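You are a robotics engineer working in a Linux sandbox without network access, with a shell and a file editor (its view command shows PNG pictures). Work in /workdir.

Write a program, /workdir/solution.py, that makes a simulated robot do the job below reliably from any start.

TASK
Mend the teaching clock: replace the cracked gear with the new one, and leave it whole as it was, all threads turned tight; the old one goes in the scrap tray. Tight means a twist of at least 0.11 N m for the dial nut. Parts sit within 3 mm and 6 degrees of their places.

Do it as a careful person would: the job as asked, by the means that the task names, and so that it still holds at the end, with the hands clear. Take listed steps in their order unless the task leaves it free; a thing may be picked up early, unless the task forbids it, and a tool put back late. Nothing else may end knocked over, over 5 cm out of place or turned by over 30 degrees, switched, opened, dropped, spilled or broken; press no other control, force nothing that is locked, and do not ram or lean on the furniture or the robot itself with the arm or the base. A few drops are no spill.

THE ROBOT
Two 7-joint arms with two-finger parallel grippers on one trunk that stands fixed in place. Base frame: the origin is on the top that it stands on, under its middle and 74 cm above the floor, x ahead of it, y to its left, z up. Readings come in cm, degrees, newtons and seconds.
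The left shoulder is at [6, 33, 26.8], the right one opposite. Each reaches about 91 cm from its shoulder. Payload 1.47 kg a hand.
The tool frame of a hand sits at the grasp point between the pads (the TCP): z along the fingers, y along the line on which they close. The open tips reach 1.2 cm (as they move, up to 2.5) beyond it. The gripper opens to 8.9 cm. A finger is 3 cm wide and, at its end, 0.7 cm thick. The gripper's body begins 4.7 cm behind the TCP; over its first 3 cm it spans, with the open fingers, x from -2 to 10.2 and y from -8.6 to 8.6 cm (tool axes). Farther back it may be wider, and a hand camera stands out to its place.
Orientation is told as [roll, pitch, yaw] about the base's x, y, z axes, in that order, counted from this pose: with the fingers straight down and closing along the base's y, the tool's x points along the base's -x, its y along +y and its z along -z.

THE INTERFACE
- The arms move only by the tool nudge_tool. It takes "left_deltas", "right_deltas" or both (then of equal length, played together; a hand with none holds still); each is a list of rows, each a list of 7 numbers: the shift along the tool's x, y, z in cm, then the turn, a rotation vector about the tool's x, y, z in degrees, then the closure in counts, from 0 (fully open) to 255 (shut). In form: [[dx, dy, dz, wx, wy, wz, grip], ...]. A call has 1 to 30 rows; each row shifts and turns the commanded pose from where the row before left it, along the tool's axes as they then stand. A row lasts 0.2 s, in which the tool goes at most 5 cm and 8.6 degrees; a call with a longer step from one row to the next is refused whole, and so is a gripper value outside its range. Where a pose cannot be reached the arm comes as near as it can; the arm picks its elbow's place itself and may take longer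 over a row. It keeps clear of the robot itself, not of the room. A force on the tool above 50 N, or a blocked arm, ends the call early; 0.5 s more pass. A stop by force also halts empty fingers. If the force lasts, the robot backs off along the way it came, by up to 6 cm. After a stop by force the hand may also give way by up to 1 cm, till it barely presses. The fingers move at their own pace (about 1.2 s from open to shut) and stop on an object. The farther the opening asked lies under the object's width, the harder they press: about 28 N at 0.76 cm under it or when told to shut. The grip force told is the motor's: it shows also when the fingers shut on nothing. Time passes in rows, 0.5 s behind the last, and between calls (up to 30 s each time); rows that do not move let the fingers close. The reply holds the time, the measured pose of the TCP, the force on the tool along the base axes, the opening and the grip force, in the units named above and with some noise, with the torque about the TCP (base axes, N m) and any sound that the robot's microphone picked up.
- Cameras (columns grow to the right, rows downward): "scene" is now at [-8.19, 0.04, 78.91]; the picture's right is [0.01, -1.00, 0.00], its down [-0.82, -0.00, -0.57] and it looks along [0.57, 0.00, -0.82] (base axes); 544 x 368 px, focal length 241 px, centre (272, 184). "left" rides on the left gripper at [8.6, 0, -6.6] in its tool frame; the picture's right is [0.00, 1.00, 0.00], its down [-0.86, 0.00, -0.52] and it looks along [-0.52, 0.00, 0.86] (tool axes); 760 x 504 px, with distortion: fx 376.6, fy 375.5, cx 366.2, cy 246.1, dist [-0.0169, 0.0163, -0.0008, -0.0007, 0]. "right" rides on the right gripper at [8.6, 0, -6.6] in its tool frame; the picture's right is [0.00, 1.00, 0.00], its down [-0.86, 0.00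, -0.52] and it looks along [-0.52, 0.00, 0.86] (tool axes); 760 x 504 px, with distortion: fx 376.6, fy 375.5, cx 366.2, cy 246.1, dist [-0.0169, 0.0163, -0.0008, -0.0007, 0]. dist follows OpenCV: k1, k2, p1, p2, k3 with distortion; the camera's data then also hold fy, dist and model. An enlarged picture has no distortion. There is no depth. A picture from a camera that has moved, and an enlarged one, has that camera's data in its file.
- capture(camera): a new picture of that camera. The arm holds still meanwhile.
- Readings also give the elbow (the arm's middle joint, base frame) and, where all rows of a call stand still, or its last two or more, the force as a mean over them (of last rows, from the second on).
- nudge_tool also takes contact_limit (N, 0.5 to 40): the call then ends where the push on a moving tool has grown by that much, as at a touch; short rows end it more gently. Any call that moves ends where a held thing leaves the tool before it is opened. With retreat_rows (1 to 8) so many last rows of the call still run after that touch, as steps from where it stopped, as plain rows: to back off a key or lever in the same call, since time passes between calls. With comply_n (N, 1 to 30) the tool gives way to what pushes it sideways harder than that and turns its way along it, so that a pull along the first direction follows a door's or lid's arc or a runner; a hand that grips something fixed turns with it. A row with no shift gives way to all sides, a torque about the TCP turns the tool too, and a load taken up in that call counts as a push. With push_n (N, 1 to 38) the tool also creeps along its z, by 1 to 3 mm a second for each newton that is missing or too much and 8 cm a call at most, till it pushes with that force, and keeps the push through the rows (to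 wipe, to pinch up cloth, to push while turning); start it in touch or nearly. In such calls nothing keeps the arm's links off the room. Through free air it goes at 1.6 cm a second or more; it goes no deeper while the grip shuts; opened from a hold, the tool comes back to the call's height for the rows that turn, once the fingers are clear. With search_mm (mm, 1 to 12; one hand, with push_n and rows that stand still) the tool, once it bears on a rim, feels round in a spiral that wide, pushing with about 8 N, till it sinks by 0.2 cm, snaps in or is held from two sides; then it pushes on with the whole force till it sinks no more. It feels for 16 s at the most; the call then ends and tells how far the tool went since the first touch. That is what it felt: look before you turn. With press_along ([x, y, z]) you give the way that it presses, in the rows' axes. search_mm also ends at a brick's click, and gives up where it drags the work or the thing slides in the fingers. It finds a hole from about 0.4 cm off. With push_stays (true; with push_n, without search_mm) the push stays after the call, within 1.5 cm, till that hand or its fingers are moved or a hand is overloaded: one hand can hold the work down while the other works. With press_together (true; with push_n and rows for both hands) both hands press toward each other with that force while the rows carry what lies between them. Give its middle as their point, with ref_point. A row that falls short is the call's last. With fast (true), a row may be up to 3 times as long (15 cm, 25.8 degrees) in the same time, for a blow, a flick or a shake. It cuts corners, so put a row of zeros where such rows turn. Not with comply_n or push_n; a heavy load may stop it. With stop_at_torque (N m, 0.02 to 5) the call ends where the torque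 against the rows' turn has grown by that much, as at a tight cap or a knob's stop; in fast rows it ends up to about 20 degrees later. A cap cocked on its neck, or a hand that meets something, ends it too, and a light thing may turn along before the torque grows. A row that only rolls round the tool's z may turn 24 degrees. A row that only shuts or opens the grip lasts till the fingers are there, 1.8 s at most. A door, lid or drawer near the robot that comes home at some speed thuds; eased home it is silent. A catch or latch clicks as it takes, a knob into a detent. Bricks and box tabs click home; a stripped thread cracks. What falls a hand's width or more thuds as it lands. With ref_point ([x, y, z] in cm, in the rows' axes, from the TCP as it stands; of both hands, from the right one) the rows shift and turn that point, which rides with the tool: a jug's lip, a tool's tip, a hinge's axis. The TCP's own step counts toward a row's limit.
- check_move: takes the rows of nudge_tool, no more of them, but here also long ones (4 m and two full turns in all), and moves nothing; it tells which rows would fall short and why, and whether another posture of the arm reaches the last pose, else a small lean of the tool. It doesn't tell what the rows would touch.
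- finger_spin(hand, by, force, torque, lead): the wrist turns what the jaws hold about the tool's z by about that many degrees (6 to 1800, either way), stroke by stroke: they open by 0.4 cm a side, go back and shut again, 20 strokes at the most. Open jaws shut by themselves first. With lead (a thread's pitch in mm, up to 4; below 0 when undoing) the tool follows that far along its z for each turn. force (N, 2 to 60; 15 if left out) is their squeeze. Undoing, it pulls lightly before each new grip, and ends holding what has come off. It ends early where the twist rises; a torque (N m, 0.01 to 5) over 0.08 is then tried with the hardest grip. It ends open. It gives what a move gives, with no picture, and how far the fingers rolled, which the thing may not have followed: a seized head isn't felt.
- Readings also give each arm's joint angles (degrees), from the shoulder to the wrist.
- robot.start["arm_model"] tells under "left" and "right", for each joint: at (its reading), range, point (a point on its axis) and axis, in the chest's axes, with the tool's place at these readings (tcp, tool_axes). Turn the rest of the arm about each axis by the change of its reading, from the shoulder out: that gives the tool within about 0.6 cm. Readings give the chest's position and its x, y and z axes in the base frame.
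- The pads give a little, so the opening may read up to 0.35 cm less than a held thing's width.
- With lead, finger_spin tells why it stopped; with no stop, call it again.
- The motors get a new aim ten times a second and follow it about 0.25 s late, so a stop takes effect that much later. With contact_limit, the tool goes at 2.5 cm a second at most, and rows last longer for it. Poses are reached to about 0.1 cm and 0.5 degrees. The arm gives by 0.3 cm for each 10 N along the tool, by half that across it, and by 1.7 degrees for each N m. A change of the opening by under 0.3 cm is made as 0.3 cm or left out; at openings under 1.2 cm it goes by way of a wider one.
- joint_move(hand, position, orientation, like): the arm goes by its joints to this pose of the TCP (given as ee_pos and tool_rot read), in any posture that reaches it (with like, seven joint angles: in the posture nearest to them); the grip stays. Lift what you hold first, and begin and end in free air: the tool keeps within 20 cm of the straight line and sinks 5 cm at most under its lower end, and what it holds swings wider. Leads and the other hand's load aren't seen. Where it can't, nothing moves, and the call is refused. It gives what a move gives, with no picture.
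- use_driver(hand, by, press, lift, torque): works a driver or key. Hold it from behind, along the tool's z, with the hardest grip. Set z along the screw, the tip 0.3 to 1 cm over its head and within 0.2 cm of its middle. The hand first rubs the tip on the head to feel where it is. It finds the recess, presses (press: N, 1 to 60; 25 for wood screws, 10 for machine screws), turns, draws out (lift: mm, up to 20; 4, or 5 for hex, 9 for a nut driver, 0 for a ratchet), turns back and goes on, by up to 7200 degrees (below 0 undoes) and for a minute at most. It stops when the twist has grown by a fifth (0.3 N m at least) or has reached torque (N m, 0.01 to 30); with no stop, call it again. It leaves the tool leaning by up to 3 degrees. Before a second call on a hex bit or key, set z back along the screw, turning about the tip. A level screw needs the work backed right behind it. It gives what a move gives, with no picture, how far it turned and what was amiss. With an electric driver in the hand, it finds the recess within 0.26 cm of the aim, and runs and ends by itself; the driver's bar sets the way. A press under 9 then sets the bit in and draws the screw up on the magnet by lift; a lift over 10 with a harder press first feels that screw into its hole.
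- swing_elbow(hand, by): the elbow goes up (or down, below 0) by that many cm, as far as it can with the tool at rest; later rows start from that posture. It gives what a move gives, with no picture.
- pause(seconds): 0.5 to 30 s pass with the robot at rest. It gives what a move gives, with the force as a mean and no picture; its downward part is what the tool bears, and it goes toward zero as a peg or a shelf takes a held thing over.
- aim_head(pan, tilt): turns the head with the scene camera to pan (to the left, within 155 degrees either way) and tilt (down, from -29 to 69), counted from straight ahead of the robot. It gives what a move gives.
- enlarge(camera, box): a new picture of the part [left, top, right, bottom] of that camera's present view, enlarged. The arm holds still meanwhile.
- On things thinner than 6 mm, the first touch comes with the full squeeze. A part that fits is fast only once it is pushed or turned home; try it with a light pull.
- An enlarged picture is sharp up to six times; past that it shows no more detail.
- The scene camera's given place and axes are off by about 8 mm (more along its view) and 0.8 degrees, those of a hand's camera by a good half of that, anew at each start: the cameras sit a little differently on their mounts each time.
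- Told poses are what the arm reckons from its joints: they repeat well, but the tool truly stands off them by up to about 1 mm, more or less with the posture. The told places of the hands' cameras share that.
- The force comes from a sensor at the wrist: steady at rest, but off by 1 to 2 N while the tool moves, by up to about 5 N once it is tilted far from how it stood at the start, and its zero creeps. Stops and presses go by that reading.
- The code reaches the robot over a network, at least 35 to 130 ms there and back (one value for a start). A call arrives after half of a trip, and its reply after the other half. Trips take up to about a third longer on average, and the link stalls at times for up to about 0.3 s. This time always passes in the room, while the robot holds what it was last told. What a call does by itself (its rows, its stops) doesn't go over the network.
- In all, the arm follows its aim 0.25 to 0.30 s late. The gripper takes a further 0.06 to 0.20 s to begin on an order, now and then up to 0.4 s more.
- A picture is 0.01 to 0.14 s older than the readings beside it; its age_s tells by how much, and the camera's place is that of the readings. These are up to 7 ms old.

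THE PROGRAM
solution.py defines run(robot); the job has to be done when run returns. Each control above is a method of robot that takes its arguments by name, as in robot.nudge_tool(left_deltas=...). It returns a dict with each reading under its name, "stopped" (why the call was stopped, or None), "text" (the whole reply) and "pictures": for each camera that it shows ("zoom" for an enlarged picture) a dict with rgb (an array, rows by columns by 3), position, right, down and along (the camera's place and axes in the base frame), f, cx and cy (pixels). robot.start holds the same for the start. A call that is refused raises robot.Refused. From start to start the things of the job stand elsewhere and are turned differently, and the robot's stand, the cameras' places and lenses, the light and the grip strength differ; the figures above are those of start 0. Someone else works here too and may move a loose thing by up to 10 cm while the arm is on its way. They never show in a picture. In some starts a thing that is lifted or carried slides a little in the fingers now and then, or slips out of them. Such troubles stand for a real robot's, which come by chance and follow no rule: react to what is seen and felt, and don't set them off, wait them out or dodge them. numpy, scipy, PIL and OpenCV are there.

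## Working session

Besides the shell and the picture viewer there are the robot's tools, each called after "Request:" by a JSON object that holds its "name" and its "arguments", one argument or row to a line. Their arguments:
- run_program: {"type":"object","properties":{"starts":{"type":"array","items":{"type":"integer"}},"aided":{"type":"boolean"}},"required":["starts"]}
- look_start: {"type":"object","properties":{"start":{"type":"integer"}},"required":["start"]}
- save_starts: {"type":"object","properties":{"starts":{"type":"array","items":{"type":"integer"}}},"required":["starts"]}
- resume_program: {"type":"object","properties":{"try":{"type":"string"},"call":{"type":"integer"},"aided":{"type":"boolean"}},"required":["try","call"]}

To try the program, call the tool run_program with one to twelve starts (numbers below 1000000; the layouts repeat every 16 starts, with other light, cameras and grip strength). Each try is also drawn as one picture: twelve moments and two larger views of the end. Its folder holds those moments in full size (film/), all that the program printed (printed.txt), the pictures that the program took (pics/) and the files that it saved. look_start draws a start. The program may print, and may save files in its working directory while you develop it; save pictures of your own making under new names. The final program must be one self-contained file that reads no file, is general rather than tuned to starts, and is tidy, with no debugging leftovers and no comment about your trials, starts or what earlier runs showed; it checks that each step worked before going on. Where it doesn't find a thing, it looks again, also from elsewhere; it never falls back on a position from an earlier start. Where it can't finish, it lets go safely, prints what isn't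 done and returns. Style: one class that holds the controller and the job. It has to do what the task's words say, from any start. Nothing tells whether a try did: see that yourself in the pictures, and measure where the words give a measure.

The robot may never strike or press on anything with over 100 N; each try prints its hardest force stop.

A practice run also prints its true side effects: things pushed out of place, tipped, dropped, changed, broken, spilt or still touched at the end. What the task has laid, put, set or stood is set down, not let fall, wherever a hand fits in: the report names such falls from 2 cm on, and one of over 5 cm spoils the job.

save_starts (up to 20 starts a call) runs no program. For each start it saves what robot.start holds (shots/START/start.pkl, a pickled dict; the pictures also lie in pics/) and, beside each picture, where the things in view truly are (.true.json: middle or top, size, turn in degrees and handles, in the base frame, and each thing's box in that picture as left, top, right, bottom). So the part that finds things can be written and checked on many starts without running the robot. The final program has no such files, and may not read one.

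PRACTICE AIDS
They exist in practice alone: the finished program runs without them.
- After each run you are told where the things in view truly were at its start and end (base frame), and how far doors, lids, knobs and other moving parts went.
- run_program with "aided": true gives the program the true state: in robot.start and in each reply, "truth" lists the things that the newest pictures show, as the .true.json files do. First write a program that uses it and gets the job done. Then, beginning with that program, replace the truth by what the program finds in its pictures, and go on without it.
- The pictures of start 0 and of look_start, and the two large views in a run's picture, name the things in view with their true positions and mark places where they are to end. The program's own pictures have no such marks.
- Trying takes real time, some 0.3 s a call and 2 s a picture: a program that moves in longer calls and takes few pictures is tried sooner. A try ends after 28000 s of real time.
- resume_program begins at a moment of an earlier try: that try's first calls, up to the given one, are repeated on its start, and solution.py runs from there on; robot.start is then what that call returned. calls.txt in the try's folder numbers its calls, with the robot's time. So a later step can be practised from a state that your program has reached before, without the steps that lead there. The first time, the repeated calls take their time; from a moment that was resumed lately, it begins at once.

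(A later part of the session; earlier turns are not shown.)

```bash
cd /workdir; ls; cat build.sh; wc -l src/*; cat src/e_leaflet.py
```

```text
__pycache__
build.sh
dev
pics
runs
shots
solution.py
src
src_v1
src_v2
src_v3
src_v4
start0
#!/bin/bash
cd /workdir/src
cat a_head.py a_head2.py b_vision.py c_find.py d_motion.py e_leaflet.py f_job.py > /workdir/dev/final.py
if [ "$1" = final ]; then cp /workdir/dev/final.py /workdir/solution.py; else cat /workdir/dev/final.py z_dev.py $1 > /workdir/solution.py; fi
python -m py_compile /workdir/solution.py && wc -l /workdir/dev/final.py
   88 src/a_head.py
   23 src/a_head2.py
  354 src/b_vision.py
  133 src/c_find.py
  818 src/d_motion.py
  176 src/e_leaflet.py
  110 src/f_job.py
   63 src/z_dev.py
 1765 total
    # ------------------------------------------------------------------ a leaflet that has fallen over the clock

    def overlook(self, spot):
        """Three views of a spot from high up, side by side."""
        out = (spot - self.shoulder()) * [1, 1, 0]
        lean = np.clip(np.linalg.norm(out) - 23, 0, 50)
        axes = self.facing(self.bearing(out)) @ self.turn([0, lean, 0])
        position = (self.shoulder() + self.unit(out) * 30 + 26 * axes[:, 2]) * [1, 1, 0] + UP * 42
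        self.rise(36)
        self.swing_to((position - 9 * axes[:, 1], axes))
        self.aim_jaws(8.8)
        views = []
        for side in (-9, 0, 9):
            self.move((position + side * axes[:, 1], axes))
            views.append(self.look())
        return views

    def shared_points(self, views):
        """Where the features lie that two of the views have in common."""
        sift, points = cv2.SIFT_create(contrastThreshold=0.015), []
        features = [sift.detectAndCompute(view.rgb.astype(np.uint8), (~view.hidden).astype(np.uint8)) for view in views]
        for a, b in combinations([i for i, (keys, _) in enumerate(features) if len(keys) > 1], 2):
            for best, second in cv2.BFMatcher().knnMatch(features[a][1], features[b][1], 2):
                if best.distance < 0.75 * second.distance:
                    pixels = np.array([features[a][0][best.queryIdx].pt, features[b][0][best.trainIdx].pt])
                    point = self.crossing((views[a], views[b]), pixels)
                    if np.linalg.norm(self.project(views[a], point) - pixels[0]) < 1.5:
                        points.append(point)
        return np.reshape(points, (-1, 3))

    def main_plane(self, points):
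        """The points that lie in the best filled plane, and its upward normal."""
        a, b, c = points[np.random.default_rng(0).integers(len(points), size=(3, 300))]
        normals = self.unit(np.cross(b - a, c - a))
        near = (abs(points @ normals.T - (a * normals).sum(1)) < 0.4) & (np.linalg.norm(normals, axis=1) > 0.5)
        points = points[near[:, near.sum(0).argmax()]]
        normal = np.linalg.eigh(np.cov(points.T))[1][:, 0] if len(points) > 3 else UP
        return points, normal * np.sign(normal[2])

    def fallen_leaflet(self, views):
        """Pose of a leaflet that lies with its fold on top, or None."""
        points = self.shared_points(views)
        points = points[(points[:, 2] > 7) & (points[:, 2] < 27)]
        if len(points) < 40:
            return None
        points, normal = self.main_plane(points)
        if len(points) < 40 or not 15 < self.tilt(normal) < 50:
            return None
        across, down = self.board_grid(0.25, (45, 40))
        level, half, best = self.unit(np.cross(UP, normal)), np.array([LEAF_LENGTH, PANEL]) / 2, (0, None, None)
        margin = (abs(np.stack(self.board_grid(0.25, half + 1), -1)) - half).max(-1)
        inside, outside = abs(margin + 0.4) < 0.3, abs(margin - 0.4) < 0.3
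        for skew in range(-16, 17):
            along = self.turn(normal * skew) @ level
            slope = np.cross(along, normal)
            grid = points.mean(0) + across[..., None] * along + down[..., None] * slope
            colours, shown = map(np.array, zip(*[self.sample(view, grid) for view in views]))
            light = np.where(shown, colours.min(-1), np.inf).min(0)
            paper = np.percentile(light[np.isfinite(light) & (np.hypot(across, down) < 9)], 80)
            light = np.where(np.isfinite(light), np.clip(light / paper, 0.4, 0.9), 0.65).astype(np.float32)
            score = cv2.filter2D(light, -1, inside / inside.sum() - outside / outside.sum())
            score[np.hypot(across, down) > 16] = 0
            if score.max() > best[0]:
                best = score.max(), grid.reshape(-1, 3)[score.argmax()], np.c_[along, slope, -normal]
        score, middle, axes = best
        return (middle, axes) if score > 0.1 else None

    def panel_points(self, leaflet):
        along, down = np.meshgrid(np.linspace(-0.5, 0.5, 13) * LEAF_LENGTH, np.linspace(-0.5, 0.5, 9) * PANEL)
        return leaflet[0] + np.c_[along.ravel(), down.ravel()] @ leaflet[1][:, :2].T

    def off_board(self, points):
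        """How far the points keep from the board."""
        return (abs(self.in_clock(points)[:, :2]) - BOARD_HALF).max(1).min()

    def leaflet_grips(self, leaflet):
        """Tool poses within reach with the fingers around a short edge of the panel, the handiest first."""
        middle, (along, slope, under) = leaflet[0], leaflet[1].T
        grips = []
        for inward, (angle, camera, depth) in product((along, -along), ((5, -1, 2.2), (40, 1, 1.5))):
            sine, cosine = np.sin(np.radians(angle)), np.cos(np.radians(angle))
            x, z = camera * (slope * cosine - inward * sine), inward * cosine + slope * sine
            position = middle - inward * (LEAF_LENGTH / 2 - depth) - slope * 5.5 + under * 0.2
            grips.append((position, np.c_[x, np.cross(z, x), z]))
        return sorted((grip for grip in grips if 25 < self.stretch(grip) < 66), key=lambda grip: abs(self.stretch(grip) - 45))

    def grip_leaflet(self, leaflet):
        """Takes the leaflet by a short edge; tells whether the hand has it."""
        for (position, axes), bend in product(self.leaflet_grips(leaflet), (1, -1)):
            before, outward = position - axes[:, 2] * 7, axes[:, 2] @ self.unit(position - self.shoulder()) > 0.4
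            try:
                self.swing_to((before + UP * 16, axes), bend=bend * (-80 if outward else 80))
            except self.robot.Refused:
                continue
            self.jaws(4)
            if not self.move((before, axes), 1, contact_limit=6):
                self.settle((before, axes), 0.3)
                self.move((position, axes), 0.4, contact_limit=5)
                if np.linalg.norm(self.tool()[0] - position) < 1 and 0.12 < self.jaws(0) < 0.9:
                    self.leaflet_way = [(self.tool(), self.reading("joint angles"))]
                    return True
                self.let_go(4, back=7)
            self.stand_aside(40)
        return False

    def carry_leaflet(self, pose):
        """Takes the leaflet to a pose in short stages, noting each for the way back."""
        position, axes = self.tool()
        turn = Rotation.from_matrix(pose[1] @ axes.T).as_rotvec(degrees=True)
        stages = int(np.linalg.norm(pose[0] - position) / 14) + 1
        for share in np.arange(1, stages + 1) / stages:
            stage = position + share * (pose[0] - position), self.turn(share * turn) @ axes
            met = self.move(stage, 1, contact_limit=10)
            self.leaflet_way.append((self.tool(), self.reading("joint angles")))
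            if met or np.linalg.norm(self.tool()[0] - stage[0]) > 3:
                raise Trouble("the fallen leaflet could not be carried aside")

    def holding_place(self, leaflet):
        """A tool pose that keeps the leaflet off the board and the arms, and not far out toward the walls."""
        (position, axes), shoulder = self.leaflet_way[0][0], self.shoulder()
        panel, wrist = self.panel_points(leaflet) - position, position - 26 * axes[:, 2]
        other_arm = np.linspace(self.shoulder(self.other_hand()), self.on_clock(0, 0, 0), 6)
        choices = []
        for swing, radius, twist in product(range(-120, 121, 10), range(38, 60, 4), range(-90, 91, 10)):
            turn = self.turn(UP * (swing + twist))
            place = shoulder + radius * self.turn(UP * (self.bearing(wrist - shoulder) + swing))[:, 0]
            place = np.r_[(place + turn @ (position - wrist))[:2], position[2] + 13]
            points = np.r_[place + panel @ turn.T, [place + turn @ (wrist - position)]]
            gaps = np.linalg.norm(points[:, None, :2] - np.r_[[shoulder, (0, 0, 0)], other_arm][:, :2], axis=2).min(0)
            beyond = (abs(self.in_clock(points)[:, :2]) - ELBOW_ROOM).max()
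            lack = max(11 - self.off_board(points), 18 - gaps[:2].min(), 28 - gaps[2:].min(), beyond, 0)
            far = np.linalg.norm(points[:, :2] - self.dial[:2], axis=1).max()
            choices.append((10 * lack + far + 0.15 * abs(twist) + 0.1 * abs(swing), lack, (place, turn @ axes)))
        _, lack, pose = min(choices, key=lambda choice: choice[0])
        if lack > 3:
            raise Trouble("there is no room to hold the fallen leaflet")
        return pose

    def clear_leaflet(self):
        """If the leaflet lies over the board, one hand lifts it off and holds it aside while the other works."""
        leaflet = self.fallen_leaflet(self.overlook(np.array([48.0, 0, 0]) if self.dial is None else self.on_clock(0, 0, 0)))
        if leaflet is None or self.dial is not None and self.off_board(self.panel_points(leaflet)) > 0:
            return
        self.stand_aside(40)
        for self.hand in (self.hand, self.other_hand()):
            with self.helper():
                if not self.grip_leaflet(leaflet):
                    continue
                position, axes = self.tool()
                self.carry_leaflet((position + UP * 13, axes))
                if self.dial is None:
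                    self.carry_leaflet((position + UP * 30, axes))
                    if not self.find_clock():
                        return
                self.carry_leaflet(self.holding_place(leaflet))
            return self.choose_arm()
        raise Trouble("the leaflet lies over the clock and cannot be gripped")

    def return_leaflet(self):
        """Lays a leaflet that is held aside back as it lay."""
        if not self.leaflet_way:
            return
        self.stand_aside(40)
        with self.helper():
            (position, axes), _ = self.leaflet_way[0]
            for pose, posture in self.leaflet_way[-2:0:-1]:
                try:
                    self.swing_to(pose, posture)
                except self.robot.Refused:
                    self.move(pose, 1, contact_limit=10)
            self.move((position + UP * 2, axes), 0.5, contact_limit=6)
            self.move((position, axes), 0.15, contact_limit=6)
            self.let_go(4, back=7)
            self.leaflet_way = []
            self.rise(32)
```

```bash
cd /workdir; cat src/a_head.py src/a_head2.py src/f_job.py
```

```text
"""Mends the teaching clock: swaps the cracked gear for the new one and rebuilds the dial.

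Lengths are in cm, angles in degrees. A pose is a pair (position, rotation matrix) in the base
frame. The clock's frame has x toward the 3 and y toward the 12. A part's frame lies in the middle
of its underside, with z along its bore and x along its pointer.
"""
from collections import namedtuple
from contextlib import contextmanager
from functools import cache
from itertools import combinations, product
from types import SimpleNamespace

import cv2
import numpy as np
from scipy.ndimage import gaussian_filter1d
from scipy.optimize import least_squares
from scipy.spatial.transform import Rotation

NUT, MINUTE, HOUR, OLD_GEAR, NEW_GEAR = "dial nut", "minute hand", "hour hand", "cracked gear", "new gear"

# A way to take a part that lies rolled so far about its x: the width between the fingers, the spot
# between their tips and the headings open to the hand. A makeshift grip only serves to move it aside.
Grip = namedtuple("Grip", "roll width spot headings makeshift", defaults=[False])
ANY, ALONG, ENDS = range(0, 360, 15), (0, 180, -15, 15, 165, 195), (0, 180)

# hue, saturation, shade: its colour.  discs: (radius, bottom, top).
# pointer: (half width, neck, barb, tip, bottom, top).  grips: the one for mounting comes first.
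# handle: (x, z) of the other hand's finger tips when that takes it by its flat end.
# seat, turn: its place on the clock.  pin: height of the top of the pin that it slides over.
GEAR = dict(discs=[(3.24, 0.05, 0.45), (0.95, 0, 2.1)], pointer=None,
            grips=[Grip(0, 1.6, (0, 0, 0.8), ANY), Grip(180, 6.4, (0, 0, 1.05), ANY)],
            handle=(1.8, 0.25), seat=(0, -4.2, 2.8), turn=0, pin=4.4)
PARTS = {
    NUT: SimpleNamespace(
        hue=(25, 56), saturation=0.45, shade=(0.55, 1), discs=[(1.37, 0, 1.17)], pointer=None,
        grips=[Grip(0, 2.7, (0, 0, 0.25), ANY), Grip(0, 2.7, (0, 0, 0.65), ANY, True),
               Grip(90, 1.17, (0, -0.2, 0.58), ENDS, True)],
        seat=(0, 0, 7.2), turn=0, pin=8.3),
    MINUTE: SimpleNamespace(
        hue=(205, 250), saturation=0.33, shade=(0.4, 1), discs=[(1.08, 0, 1.07)],
        pointer=(0.3, 7.58, 0.61, 9.18, 0.12, 0.44),
        grips=[Grip(0, 2.2, (0, 0, 0.25), ALONG), Grip(180, 2.2, (0, 0, 0.8), ALONG),
               Grip(0, 2.2, (0, 0, 0.56), ANY, True),
               *[Grip(roll, width, (x, y, z), ENDS, True) for x in (3, 4.4, 5.8) for roll, width, y, z in (
                   (0, 0.6, 0, 0.12), (180, 0.6, 0, 0.48), (90, 0.32, -0.35, 0.28), (-90, 0.32, 0.35, 0.28))]],
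        handle=(6.2, 0.28), seat=(0, 0, 5.98), turn=90, pin=8.3),
    HOUR: SimpleNamespace(
        hue=(338, 374), saturation=0.33, shade=(0.4, 1), discs=[(3.44, 0.03, 0.47), (1.1, 0, 2.1)],
        pointer=(0.45, 4.6, 0.82, 6.21, 1.27, 1.57),
        grips=[Grip(0, 2.2, (0, 0, 0.75), ALONG), Grip(180, 6.8, (0, 0, 1.05), ALONG),
               Grip(0, 1.6, (5.2, 0, 1.0), ENDS, True), Grip(180, 1.6, (5.2, 0, 1.6), ENDS, True)],
        handle=(3.9, 1.42), seat=(0, 0, 3.82), turn=0, pin=8.3),
    OLD_GEAR: SimpleNamespace(hue=(40, 64), saturation=0.27, shade=(0.3, 0.58), **GEAR),
    NEW_GEAR: SimpleNamespace(hue=(38, 62), saturation=0.42, shade=(0.58, 1), **GEAR),
}

BOARD_Z, FACE_Z, TRAY_Z = 0.8, 2.8, 1.2      # heights of the board, the dial's face, the tray's floor
BOARD_HALF = np.array([30.5, 15.0])
ELBOW_ROOM = np.array([46.0, 78.0])          # nothing is carried farther from the dial, for there may be walls
FACE_RADIUS, DIAL_RADIUS, TRAY_HALF = 10.79, 11.6, 5.5
LEAF_LENGTH, PANEL = 42, 29.7                # the printed panel of the leaflet that stands behind the board
PITCH = 0.125                                # of the nut's thread
TIGHT, TIGHTEN_TO = 0.11, 0.175              # N m

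LYING = [0.6, 0.6, 0.04, 2, 2, 6]            # how far a part that lies at rest may be off its known pose
SEATED = [0.04, 0.04, 0.4, 1.5, 1.5, 8]      # and one that sits on its pin

TIP = 2.55                                   # the nearly shut finger tips reach this far beyond the TCP
HOVER = 2.8                                  # the hand looks at a part from so far above its grasp
TRAVEL_Z = 13.2                              # TCP height at which a held part clears the arbor
WRIST_RANGE = 145                            # roll either way from "camera away from the shoulder"
UP = np.array([0.0, 0.0, 1.0])
FINGERS_DOWN = np.diag([-1.0, 1.0, -1.0])    # the tool's axes at roll, pitch and yaw zero


class Trouble(Exception):
    """A step did not work and the job cannot go on."""


class Slipped(Trouble):
    """The part is no longer held well; it has to be found and taken anew."""


class Blocked(Trouble):
    """The arm met something where it expected free air."""


class ClockMender:
    def __init__(self, robot):
        self.robot = robot
        self.state = robot.start
        self.hand = "right"
        self.grip = {"left": 0, "right": 0}
        self.span = 69.0                     # how far from the shoulder the wrist may go without need
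        self.mount = np.zeros(6)             # error of the hand camera's place and axes
        self.white = np.ones(3)              # colour of the dial's face
        self.dial = None                     # x, y and turn of the dial
        self.tray = None
        self.bare = None                     # points of the board, and their distance from anything on it
        self.poses = {}                      # where each part was seen last
        self.stack = [OLD_GEAR, HOUR, MINUTE, NUT]     # what sits on the clock, from below
        self.misfits = set()                 # parts on the clock that do not sit right
        self.strays = set()                  # parts that got away and lie nobody knows how
        self.balked = []                     # tool poses at which the fingers did not get around a part
        self.held = None
        self.taken = None                    # the grip on the held part
        self.hold = None                     # pose of the held part in the tool's frame
        self.leaflet_way = []                # poses and postures by which the other hand took a fallen leaflet aside
        self.scrapped = False
        self.twist = 0.0

    # ------------------------------------------------------------------ the job

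    def get_ready(self):
        """Finds the clock, frees it if it is covered, and chooses the arm that works on it."""
        if not self.see_dial(self.state["pictures"]["scene"]):
            for self.hand in ("left", "right"):
                self.stand_aside(33)
            self.find_clock()
        if self.dial is not None:
            self.choose_arm()
        self.clear_leaflet()
        if self.dial is None:
            raise Trouble("the clock's dial is nowhere to be seen")
        self.survey()

    def put_away(self, name):
        """Takes a part off the clock, or from wherever it lies, and lays it aside."""
        if name == NUT and name in self.stack:
            self.unscrew()
        else:
            self.take(name, (self.tray, self.seat(name)[1]) if name == OLD_GEAR else self.free_place(name))
        if name == OLD_GEAR:
            self.scrap()
        else:
            self.park()

    def put_on(self, name):
        """Takes a part and mounts it; a part that will not go on as it is held is laid down again."""
        self.take(name, self.seat(name))
        if not (self.screw_on() if name == NUT else self.slide_on(name)):
            self.shift(UP * max(TRAVEL_Z - self.tool()[0][2], 0.1), 0.4, contact_limit=10)
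            return self.park()
        if name not in self.stack:
            self.stack.append(name)
        self.poses[name] = self.seat(name)
        self.let_go()
        self.check_clock()
        self.true_up(name)
        if name == NUT and self.twist < TIGHT + 0.02:
            self.misfits.add(NUT)

    def next_step(self):
        """Does what the clock needs next; tells whether there was anything to do."""
        goal = [NEW_GEAR, HOUR, MINUTE, NUT]
        sound = self.stack == goal[:len(self.stack)] and not self.misfits
        wanted = goal[len(self.stack)] if sound and len(self.stack) < len(goal) else None
        on_dial = {name for name, pose in self.poses.items() if np.hypot(*self.in_clock(pose[0])[:2]) < DIAL_RADIUS}
        in_the_way = sorted((self.strays | on_dial) - {wanted} - set(self.stack))
        if self.held:
            self.park()
        elif in_the_way:
            self.put_away(in_the_way[0])
        elif not sound:
            self.put_away(self.stack[-1])
        elif not self.scrapped:
            self.put_away(OLD_GEAR)
        elif wanted:
            self.put_on(wanted)
        else:
            return False
        return True

    def note_loss(self):
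        """Opens the empty fingers and marks the part that got away."""
        name, self.held = self.held, None
        if name:
            self.poses[name] = self.tool()[0], self.poses[name][1]
            self.strays.add(name)
            self.misfits.discard(name)
            self.stack = [other for other in self.stack if other != name]
        self.jaws(max(4.0, self.reading("opening") + 1.3))

    def note_block(self):
        """Backs out; after a block at a far reach the wrist keeps closer to the shoulder."""
        if self.stretch(self.tool()) > 58:
            self.span = min(self.span, self.stretch(self.tool()) - 4)
        self.retreat(TRAVEL_Z)

    def withdraw(self):
        """Lays down whatever is still held and takes the hand clear."""
        for step in (lambda: self.held and self.park(), lambda: self.let_go(4.5), lambda: self.retreat(28),
                     self.return_leaflet):
            try:
                step()
            except (Trouble, self.robot.Refused):
                self.held = None

    def mend(self):
        try:
            self.get_ready()
            for _ in range(30):
                try:
                    if not self.next_step():
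                        print(f"The clock is mended; the nut took {self.twist:.2f} N m.")
                        break
                except Slipped:
                    self.note_loss()
                except Blocked:
                    self.note_block()
            else:
                raise Trouble("too many steps went wrong")
        except (Trouble, self.robot.Refused) as trouble:
            missing = [name for name in (NEW_GEAR, HOUR, MINUTE, NUT) if name not in self.stack or name in self.misfits]
            print(f"Not finished: {trouble}. Not mounted rightly: {', '.join(missing) or 'nothing'}. "
                  f"The cracked gear is {'' if self.scrapped else 'not '}in the tray.")
        self.withdraw()


def run(robot):
    ClockMender(robot).mend()
```

```bash
cd /workdir; sed -n 1,420p src/d_motion.py
```

```text
    # ------------------------------------------------------------------ the arm

    def call(self, control, **arguments):
        reply = getattr(self.robot, control)(**arguments)
        if f"{self.hand}_ee_pos" in reply:
            self.state = reply
        return reply

    def reading(self, name):
        return self.state[f"{self.hand}_{name}"]

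    def tool(self):
        axes = Rotation.from_euler("xyz", self.reading("tool_rot"), degrees=True).as_matrix()
        return np.array(self.reading("ee_pos"), float), axes @ FINGERS_DOWN

    def other_hand(self):
        return "left" if self.hand == "right" else "right"

    @contextmanager
    def helper(self):
        """Lets the other hand work for a while."""
        held, self.held, self.hand = self.held, None, self.other_hand()
        try:
            yield
        finally:
            self.held, self.hand = held, self.other_hand()

    def shoulder(self, hand=None):
        return self.robot.start["chest position"] + np.array(self.robot.start["arm_model"][hand or self.hand]["point"][0])

    def facing(self, heading):
        """Tool axes with the fingers straight down and the camera on the side of that heading."""
        return self.turn(UP * heading) @ np.diag([1.0, -1.0, -1.0])

    def rolled(self, position, roll):
        """The upright tool pose at a position with the wrist rolled so far from the middle of its range."""
        return position, self.facing(self.bearing(position - self.shoulder()) + roll)

    def roll_of(self, pose):
        return self.wrap(self.bearing(pose[1][:, 1]) + 90 - self.bearing(pose[0] - self.shoulder()))

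    def stretch(self, pose):
        """How far out from the shoulder the wrist is at a tool pose."""
        return np.linalg.norm((pose[0] - 26 * pose[1][:, 2] - self.shoulder())[:2])

    def reaches(self, pose):
        return 23.5 < self.stretch(pose) < 70.3 and abs(self.roll_of(pose)) < WRIST_RANGE + 15

    def play(self, rows, **options):
        """Plays rows of shifts and turns; tells whether a stop that was asked for ended them."""
        rows = [[*map(float, row), self.grip[self.hand]] for row in rows]
        for first in range(0, len(rows), 30):
            reply = self.call("nudge_tool", **{f"{self.hand}_deltas": rows[first:first + 30]}, **options)
            stopped = reply["stopped"] or ""
            if "held thing" in stopped or self.held and self.reading("opening") < 0.3 * self.taken.width:
                raise Slipped("a part slipped out of the fingers")
            if "blocked" in stopped or stopped and not options:
                raise Blocked(f"the arm was stopped: {stopped}")
            if stopped:
                return True
        return False

    def move(self, pose, step=3.0, **options):
        """Goes straight to a pose, rolling the way that the wrist allows."""
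        start = self.tool()
        swing = self.wrap(self.bearing(pose[1][:, 1]) - self.bearing(start[1][:, 1]))
        if abs(swing) > 20:
            swing += 360 * np.round((self.roll_of(pose) - self.roll_of(start) - swing) / 360)
        lean = Rotation.from_matrix(start[1].T @ self.turn(-UP * swing) @ pose[1]).as_rotvec(degrees=True)
        shift = pose[0] - start[0]
        count = int(np.ceil(max(np.linalg.norm(shift) / step, (abs(swing) + np.linalg.norm(lean)) / 8.4, 1)))
        way = [self.turn(UP * swing * share) @ start[1] @ self.turn(lean * share) for share in np.linspace(0, 1, count + 1)]
        return self.play([[*(shift / count) @ a, *Rotation.from_matrix(a.T @ b).as_rotvec(degrees=True)]
                          for a, b in zip(way, way[1:])], **options)

    def swing_to(self, pose, like=None, bend=80):
        """Goes to a pose through free air by the joints; unless told otherwise elbow up and the wrist so bent."""
        spin = self.robot.start["arm_model"][self.hand]["axis"][0][2]
        like = like or [float(spin * self.bearing(pose[0] - self.shoulder())), 10, 0, 90, 0, bend, 0]
        angles = Rotation.from_matrix(pose[1] @ FINGERS_DOWN).as_euler("xyz", degrees=True)
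        self.call("joint_move", hand=self.hand, position=pose[0].tolist(), orientation=angles.tolist(), like=like)

    def shift(self, offset, step=3.0, **options):
        position, axes = self.tool()
        return self.move((position + offset, axes), step, **options)

    def settle(self, pose, within):
        """Goes to a pose until the point just beyond the finger tips lies that near its aim."""
        for _ in range(5):
            position, axes = self.tool()
            miss = (position - pose[0] + 3 * (axes - pose[1])[:, 2]) @ pose[1]
            there = np.linalg.norm(miss * [1, 1, 0.2]) < within and np.allclose(axes, pose[1], atol=0.016)
            if there or np.linalg.norm(self.reading("wrist_force")) > 9:
                return
            self.move(pose)

    def rise(self, height=TRAVEL_Z):
        gap = height - self.tool()[0][2]
        if gap > 0.3:
            self.shift(UP * gap)

    def retreat(self, height):
        """Takes the hand up to a height, and in from a far reach."""
        self.rise()
        position, axes = self.tool()
        out = (position - self.shoulder()) * [1, 1, 0]
        inward = out * min(0, 50 / np.linalg.norm(out) - 1)
        self.move((position + inward + UP * max(height - position[2], 0), axes), 4.5)

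    def travel(self, pose):
        """Goes to a pose by way of a height that clears the clock; tells whether it met something on the way down."""
        self.rise()
        position, axes = pose
        above = np.r_[position[:2], max(position[2], TRAVEL_Z)], axes
        self.move(above)
        if np.linalg.norm(self.tool()[0] - above[0]) > 2 and self.reaches(above):     # the arm is in an awkward posture
            self.rise(24)
            self.swing_to((np.r_[position[:2], 24], axes))
            self.move(above)
        return position[2] < TRAVEL_Z - 0.1 and self.move(pose, 0.5, contact_limit=6)

    def stroke(self, angle, step=23.0, rise=0.0, **options):
        """Rolls the tool about its own axis; above zero is anticlockwise seen from above."""
        count = max(1, int(np.ceil(abs(angle) / step)))
        return self.play([[0, 0, -rise / count, 0, 0, -angle / count]] * count, **options)

    def aim_jaws(self, opening):
        """Sets the opening that the next rows ask for."""
        self.grip[self.hand] = int(np.interp(opening, [0, 1.2, 2.28, 3.29, 5.4, 8.88], [255, 220, 190, 160, 100, 0]))

    def jaws(self, opening):
        self.aim_jaws(opening)
        self.play([np.zeros(6)])
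        return self.reading("opening")

    def look(self):
        return self.view_of(self.call("capture", camera=self.hand)["pictures"][self.hand], True)

    def look_closely(self, view, camera, point, radius):
        """An enlarged picture of what lies within the radius around a point of that view."""
        size = np.array(view.rgb.shape[1::-1])
        half = np.clip(view.focal[0] * radius / ((point - view.origin) @ view.axes[:, 2]) / size[1], 0.09, 0.5) * size
        middle = np.clip(self.project(view, point), half, size - half)
        box = [int(value) for value in np.r_[middle - half, middle + half]]
        return self.view_of(self.call("enlarge", camera=camera, box=box)["pictures"]["zoom"], view.on_hand)

    # ------------------------------------------------------------------ getting to know the place

    def see_dial(self, picture):
        """Notes where the dial lies if the head's picture shows it."""
        view = self.view_of(picture, False)
        rough = self.spot_dial(view)
        if rough is not None:
            close = self.look_closely(view, "scene", np.r_[rough[:2], FACE_Z], 15)
            self.dial = (self.measure_dial(close, rough, known_turn=False) or [None])[0]
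        return self.dial is not None

    def find_clock(self):
        """Looks around for the dial with the head; tells whether it was found."""
        for pan, tilt in ((0, 55), (-35, 50), (35, 50), (0, 35)):
            self.call("aim_head", pan=pan, tilt=tilt)
            if self.see_dial(self.call("capture", camera="scene")["pictures"]["scene"]):
                return True
        return False

    def stand_aside(self, distance):
        """Lifts the hand high and takes it that far to its own side."""
        self.retreat(42)
        self.move((np.array([50, np.sign(self.shoulder()[1]) * distance, 46]), self.tool()[1]), 4.5)

    def choose_arm(self):
        """Takes the arm that stays off the side of the 12, where the leaflet stands, if it reaches the whole board."""
        ends = self.on_clock([20, -24], [-7, 8], 0)
        reach = {hand: np.linalg.norm((ends - self.shoulder(hand))[:, :2], axis=1).max() for hand in ("left", "right")}
        if not self.leaflet_way:
            self.hand = min(reach, key=lambda hand: self.in_clock(self.shoulder(hand))[1])
            if reach[self.hand] > 70:
                self.hand = min(reach, key=reach.get)
            with self.helper():
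                self.stand_aside(min(33, np.sign(self.shoulder()[1]) * self.dial[1] + 43))
        if reach[self.hand] > 80:
            raise Trouble("the board is out of reach")
        if self.in_clock(self.shoulder())[1] > 25:      # a stretched upper arm would sink onto the leaflet
            self.span = 62.0

    def survey(self):
        """Looks at the clock from several sides; calibrates the hand camera and finds the tray and the gear."""
        self.rise(36)
        self.swing_to(self.rolled(self.on_clock(0, 0, 35), 0))
        self.aim_jaws(4)
        views = [self.look()]
        for stations in (((10, -2, 23, 110), (-10, -2, 23, -10), (0, 0, 16, -WRIST_RANGE)),
                         ((8, -6, 26, -70), (-8, -6, 26, 50), (0, -3, 20, WRIST_RANGE))):
            for *place, roll in stations:
                self.move(self.rolled(self.on_clock(*place), roll), 4)
                views.append(self.look())
            if self.calibrate(views):
                self.tray = self.find_tray(views)
                if self.tray is not None:
                    break
        if self.tray is None:
            raise Trouble("the dial or the scrap tray could not be made out")
        self.map_board(views)
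        self.poses = {name: self.seat(name) for name in self.stack}
        gears = [blob for view in views for blob in self.blobs(view, NEW_GEAR)
                 if np.linalg.norm(self.in_clock(blob.spot)[:2]) > DIAL_RADIUS]
        if gears:
            spot = min(gears, key=lambda blob: blob.misfit).spot
            self.poses[NEW_GEAR] = np.r_[spot[:2], BOARD_Z], self.seat(NEW_GEAR)[1]
        else:
            self.poses[NEW_GEAR] = self.search(NEW_GEAR)

    def follow_dial(self, view):
        found = self.measure_dial(view, self.dial)
        if found and len(found[2][0]) > 24:
            self.dial = found[0]

    def lookout(self, spot, height, roll):
        """A tool pose within reach from which the camera sees the spot."""
        position = np.r_[spot[:2], height]
        for _ in range(2):
            position = np.r_[spot[:2], height] + self.rolled(position, roll)[1][:, 0] * (height - 14) * 0.4
            x, y, _ = self.in_clock(position)
            out = self.on_clock(np.clip(x, -36, 24), min(y, 6), height) - self.shoulder() * [1, 1, 0]
            radius = np.hypot(*out[:2])
            position = np.r_[self.shoulder()[:2] + out[:2] * np.clip(radius, 26, self.span + 2 - 0.2 * height) / radius, height]
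        return self.rolled(position, roll)

    def search(self, name):
        """Finds a part that is not where it was, and how it lies."""
        self.aim_jaws(8.8)
        last = self.poses.get(name, self.seat(name))[0]
        others = [pose[0] for other, pose in self.poses.items()
                  if other != name and other not in self.strays and PARTS[other].discs == PARTS[name].discs]
        tried = []
        for spot, height, roll in [(last, 22, 0), (last, 22, 120), (last, 22, -120)] + [
                (self.on_clock(x, -4, 0), 30, roll) for x, roll in ((-20, -90), (-20, 90), (16, 90), (16, -90))]:
            self.travel(self.lookout(spot, height, roll))
            for blob in self.blobs(self.look(), name)[:3]:
                if any(np.linalg.norm((blob.spot - place)[:2]) < 2 for place in others + tried):
                    continue
                sightings = []
                for side in sorted((-110, 0, 110), key=lambda angle: abs(angle - roll - 1)):
                    self.travel(self.lookout(blob.spot, 15, side))
                    view = self.look()
                    for other in self.blobs(view, name):
                        gaps = np.linalg.norm(other.track - blob.track, axis=1)
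                        if gaps.min() < 3:
                            middle = self.on_plane(view, (other.middle + other.far) / 2, other.track[gaps.argmin(), 2])
                            sightings.append((view, self.look_closely(view, self.hand, middle, 7), other))
                            break
                pose, match = self.any_pose(name, sightings) if len(sightings) > 1 else (None, 0)
                if match > 0.7:
                    self.strays.discard(name)
                    return pose
                tried.append(blob.spot)
        raise Trouble(f"the {name} is nowhere to be seen")

    # ------------------------------------------------------------------ taking and putting

    def obstacles(self, but=None):
        """What stands on the board, as upright cylinders (x, y, radius, top)."""
        things = [(*self.dial[:2], DIAL_RADIUS, FACE_Z)]
        things += [(*self.seat(name)[0][:2], 0.45, PARTS[name].pin) for name in (NUT, NEW_GEAR)]
        for along in np.linspace(-1, 1, 9):
            for x, y in ((along, -1), (along, 1), (-1, along), (1, along)):
                things.append((*self.on_clock(*self.in_clock(self.tray) + 5.2 * np.array([x, y, 0]))[:2], 0.6, 3.0))
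        for name, (position, axes) in self.poses.items():
            part = PARTS[name]
            if name != but and name not in self.strays:
                things += [(*position[:2], radius, position[2] + top) for radius, _, top in part.discs]
                for x in np.arange(1.5, part.pointer[3], 0.5) if part.pointer else ():
                    half, neck, barb, _, _, top = part.pointer
                    point = position + axes @ [x, 0, top]
                    things.append((*point[:2], barb if abs(x - neck - 0.3) < 0.6 else half, point[2] + 0.1))
        return np.array(things)

    def crowding(self, pose, opening, obstacles):
        """How deep the open gripper would get into the things around it and toward the leaflet."""
        inner, tip = opening / 2, self.finger_tip(opening - 1.4)
        profile = (0, 0), (0.8, 0), (1.0, 0.6), (1.25, 1.2), (1.45, 1.75), (1.9, 2.9), (2.3, 4.1)
        points = [(x, side * (inner + out), tip - back)
                  for side in (-1, 1) for x in np.linspace(-1.5, 1.5, 5) for out, back in profile]
        points += [(x, y, -4.7) for x in (-2, 4, 10.2) for y in (-7, -3, 0, 3, 7)]
        points = pose[0] + np.array(points) @ pose[1].T
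        sideways = obstacles[:, 2] + 0.3 - np.linalg.norm(points[:, None, :2] - obstacles[:, :2], axis=2)
        depth = np.minimum(sideways, obstacles[:, 3] + 0.05 - points[:, 2:]).max(1)
        local = self.in_clock(points)
        ground = BOARD_Z * (abs(local[:, :2]) < BOARD_HALF + 1).all(1) + 0.05
        return max(depth.max(), (ground - points[:, 2]).max(), 0.2 * (local[:, 1].max() - 18), 0)

    def holding_pose(self, goal, hold):
        """The tool pose that puts a part so held at the goal."""
        axes = goal[1] @ hold[1].T
        return goal[0] - axes @ hold[0], axes

    def above(self, goal, height=TRAVEL_Z):
        """The tool pose that holds the held part over its goal."""
        position, axes = self.holding_pose(goal, self.hold)
        return np.r_[position[:2], height], axes

    def grasp(self, grip, heading, lean=0, aside=0, play=1.4):
        """Works a grip out: the camera toward a heading of the part's frame, the tool leaning and set off so far."""
        side = self.turn([-grip.roll, 0, 0])
        axes = side @ self.facing(heading) @ self.turn([0, lean, 0])
        tips = grip.spot + side[:, 2] * 1.5 * abs(np.sin(np.radians(lean))) + axes[:, 0] * aside
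        hold = (axes[:, 2] * self.finger_tip(grip.width) - tips) @ axes, axes.T
        cost = 42 * grip.makeshift + abs(lean) + 8 * abs(aside) + 16 * (1.4 - play)
        if grip.headings is ALONG:
            backward = heading > 90
            cost += 8 * (heading % 180 > 0) + (20 * (not backward) if grip.roll else 4 * backward)
        return SimpleNamespace(grip=grip, hold=hold, opening=grip.width + play, cost=cost)

    def grasps(self, name, pose):
        """The ways to take a part that lies like this."""
        roll = self.bearing(pose[1][2, :0:-1])
        for grip in PARTS[name].grips[:1 if name in self.stack else None]:
            if abs(self.wrap(grip.roll - roll)) < 55:
                stances = [(lean, 0) for lean in (0, -6, 6, -12, 12, -20, 20)[:5 if name in (NUT, MINUTE) else 7]]
                if grip.makeshift:
                    stances[3:] = (0, -0.9), (0, 0.9)
                for heading, stance, play in product(grip.headings, stances, (1.4, 0.9)):
                    yield self.grasp(grip, heading, *stance, play)

    def plan_grasp(self, name, pose, goal):
        """The grasp that is clear and within reach here and, if it can be, at the goal; and whether it is cramped."""
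        obstacles, choices = self.obstacles(name), []
        for grasp in self.grasps(name, pose):
            here = self.holding_pose(pose, grasp.hold)
            if not self.reaches(here) or self.tilt(-here[1][:, 2]) > 55:
                continue
            hover = here[0] - here[1][:, 2] * HOVER, here[1]
            crowding = max(self.crowding(at, grasp.opening, obstacles) for at in (here, hover))
            balks = sum(np.linalg.norm(at - here[0]) < 0.7 and abs(axes[:, 1] @ here[1][:, 1]) > 0.95
                        for at, axes in self.balked)
            cramp = 80 * crowding + 300 * max(crowding - 0.2, 0) + 70 * balks
            cost = (cramp + grasp.cost + 6 * max(self.stretch(here) - self.span, 0)
                    + abs(self.roll_of(here) - self.roll_of(self.tool())) / 100)
            if grasp.grip is PARTS[name].grips[0]:
                there = self.holding_pose(goal, grasp.hold)
                cost += min(20 * self.crowding(there, grasp.opening, obstacles) + 40 * (not self.reaches(there)), 40)
            choices.append((cost, cramp, grasp))
        _, cramp, grasp = min(choices, key=lambda choice: choice[0], default=(0, np.inf, None))
        return grasp, cramp > 60

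    def locate(self, name):
        """Looks for a part that got away; one that has landed on its pin counts as sitting wrongly there."""
        position, _ = self.poses[name] = self.search(name)
        if np.linalg.norm((position - self.seat(name)[0])[:2]) < 0.5 and position[2] < PARTS[name].pin - 0.1:
            self.stack += [name] * (name not in self.stack)
            self.misfits.add(name)
            raise Slipped(f"the {name} has fallen back on its pin")
        self.stack = [other for other in self.stack if other != name]
        self.misfits.discard(name)

    def approach(self, name, goal):
        """Hovers over the part and looks at it; gives the grasp planned for it."""
        for _ in range(8):
            if name in self.strays:
                self.locate(name)
            pose = self.poses[name]
            if 55 < self.tilt(pose[1][:, 2]) < 125 and self.tip_over(name):
                continue
            grasp, cramped = self.plan_grasp(name, pose, goal)
            if cramped and name not in self.stack and self.push_clear(name):
                continue
            if grasp is None:
                raise Trouble(f"the {name} lies where the fingers cannot get at it")
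            position, axes = self.holding_pose(pose, grasp.hold)
            self.aim_jaws(grasp.opening)
            if self.travel((position - axes[:, 2] * HOVER, axes)):
                self.balked.append((position, axes))
                continue
            view = self.look()
            if name in self.stack:
                self.follow_dial(view)
                found, match = self.inspect(name, view)
            else:
                found, match = self.look_for(name, view, pose, LYING, covered=True)
            if match > (0.45 if name in self.stack else 0.7):
                self.poses[name] = found
                if np.linalg.norm(found[0] - pose[0]) < 1 and found[1][:, 0] @ pose[1][:, 0] > 0.9:
                    return grasp
            else:
                self.strays.add(name)
        raise Trouble(f"the {name} could not be approached")

    def shove(self, name, middle, reach, ways, length):
        """Pushes a part with the side of the shut fingers; tells whether there was room for that.

        The tips aim at middle and meet the part that reach before it. ways: (cost, direction) to choose from.
        """
        obstacles, choices = self.obstacles(name), []
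        for (cost, way), heading, aside in product(ways, (90, -90), (0, -0.8, 0.8)):
            axes = self.facing(self.bearing(way) + heading)
            start = middle - way * (reach + 1.7) + axes[:, 0] * aside + UP * TIP
            crowding = max(self.crowding((start + way * far, axes), 0, obstacles) for far in np.linspace(0, length, 4))
            if crowding < 0.2 and self.reaches((start, axes)):
                choices.append((cost + 5 * crowding + abs(aside) + abs(self.roll_of((start, axes))) / 500, start, axes, way))
        if not choices:
            return False
        _, start, axes, way = min(choices, key=lambda choice: choice[0])
        self.aim_jaws(0)
        if not self.travel((start, axes)):
            self.shift(way * length, 0.2, contact_limit=4)
            self.shift(-way * 0.5)
        self.rise()
        self.strays.add(name)
        self.balked.clear()
        return True

    def tip_over(self, name):
        """Pushes a part that stands on its rim over onto its underside."""
        (position, axes), (radius, _, height) = self.poses[name], PARTS[name].discs[0]
        way = self.unit(-axes[:, 2] * [1, 1, 0])
        ways = [(0, way), (0, -way)] if name == NUT else [(0, way)]
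        return self.shove(name, position + axes[:, 2] * height / 2 + UP * 0.6 * radius, height / 2, ways, 1.4 + 0.7 * radius)

    def push_clear(self, name):
        """Pushes a part that lies too close to something into the open."""
```

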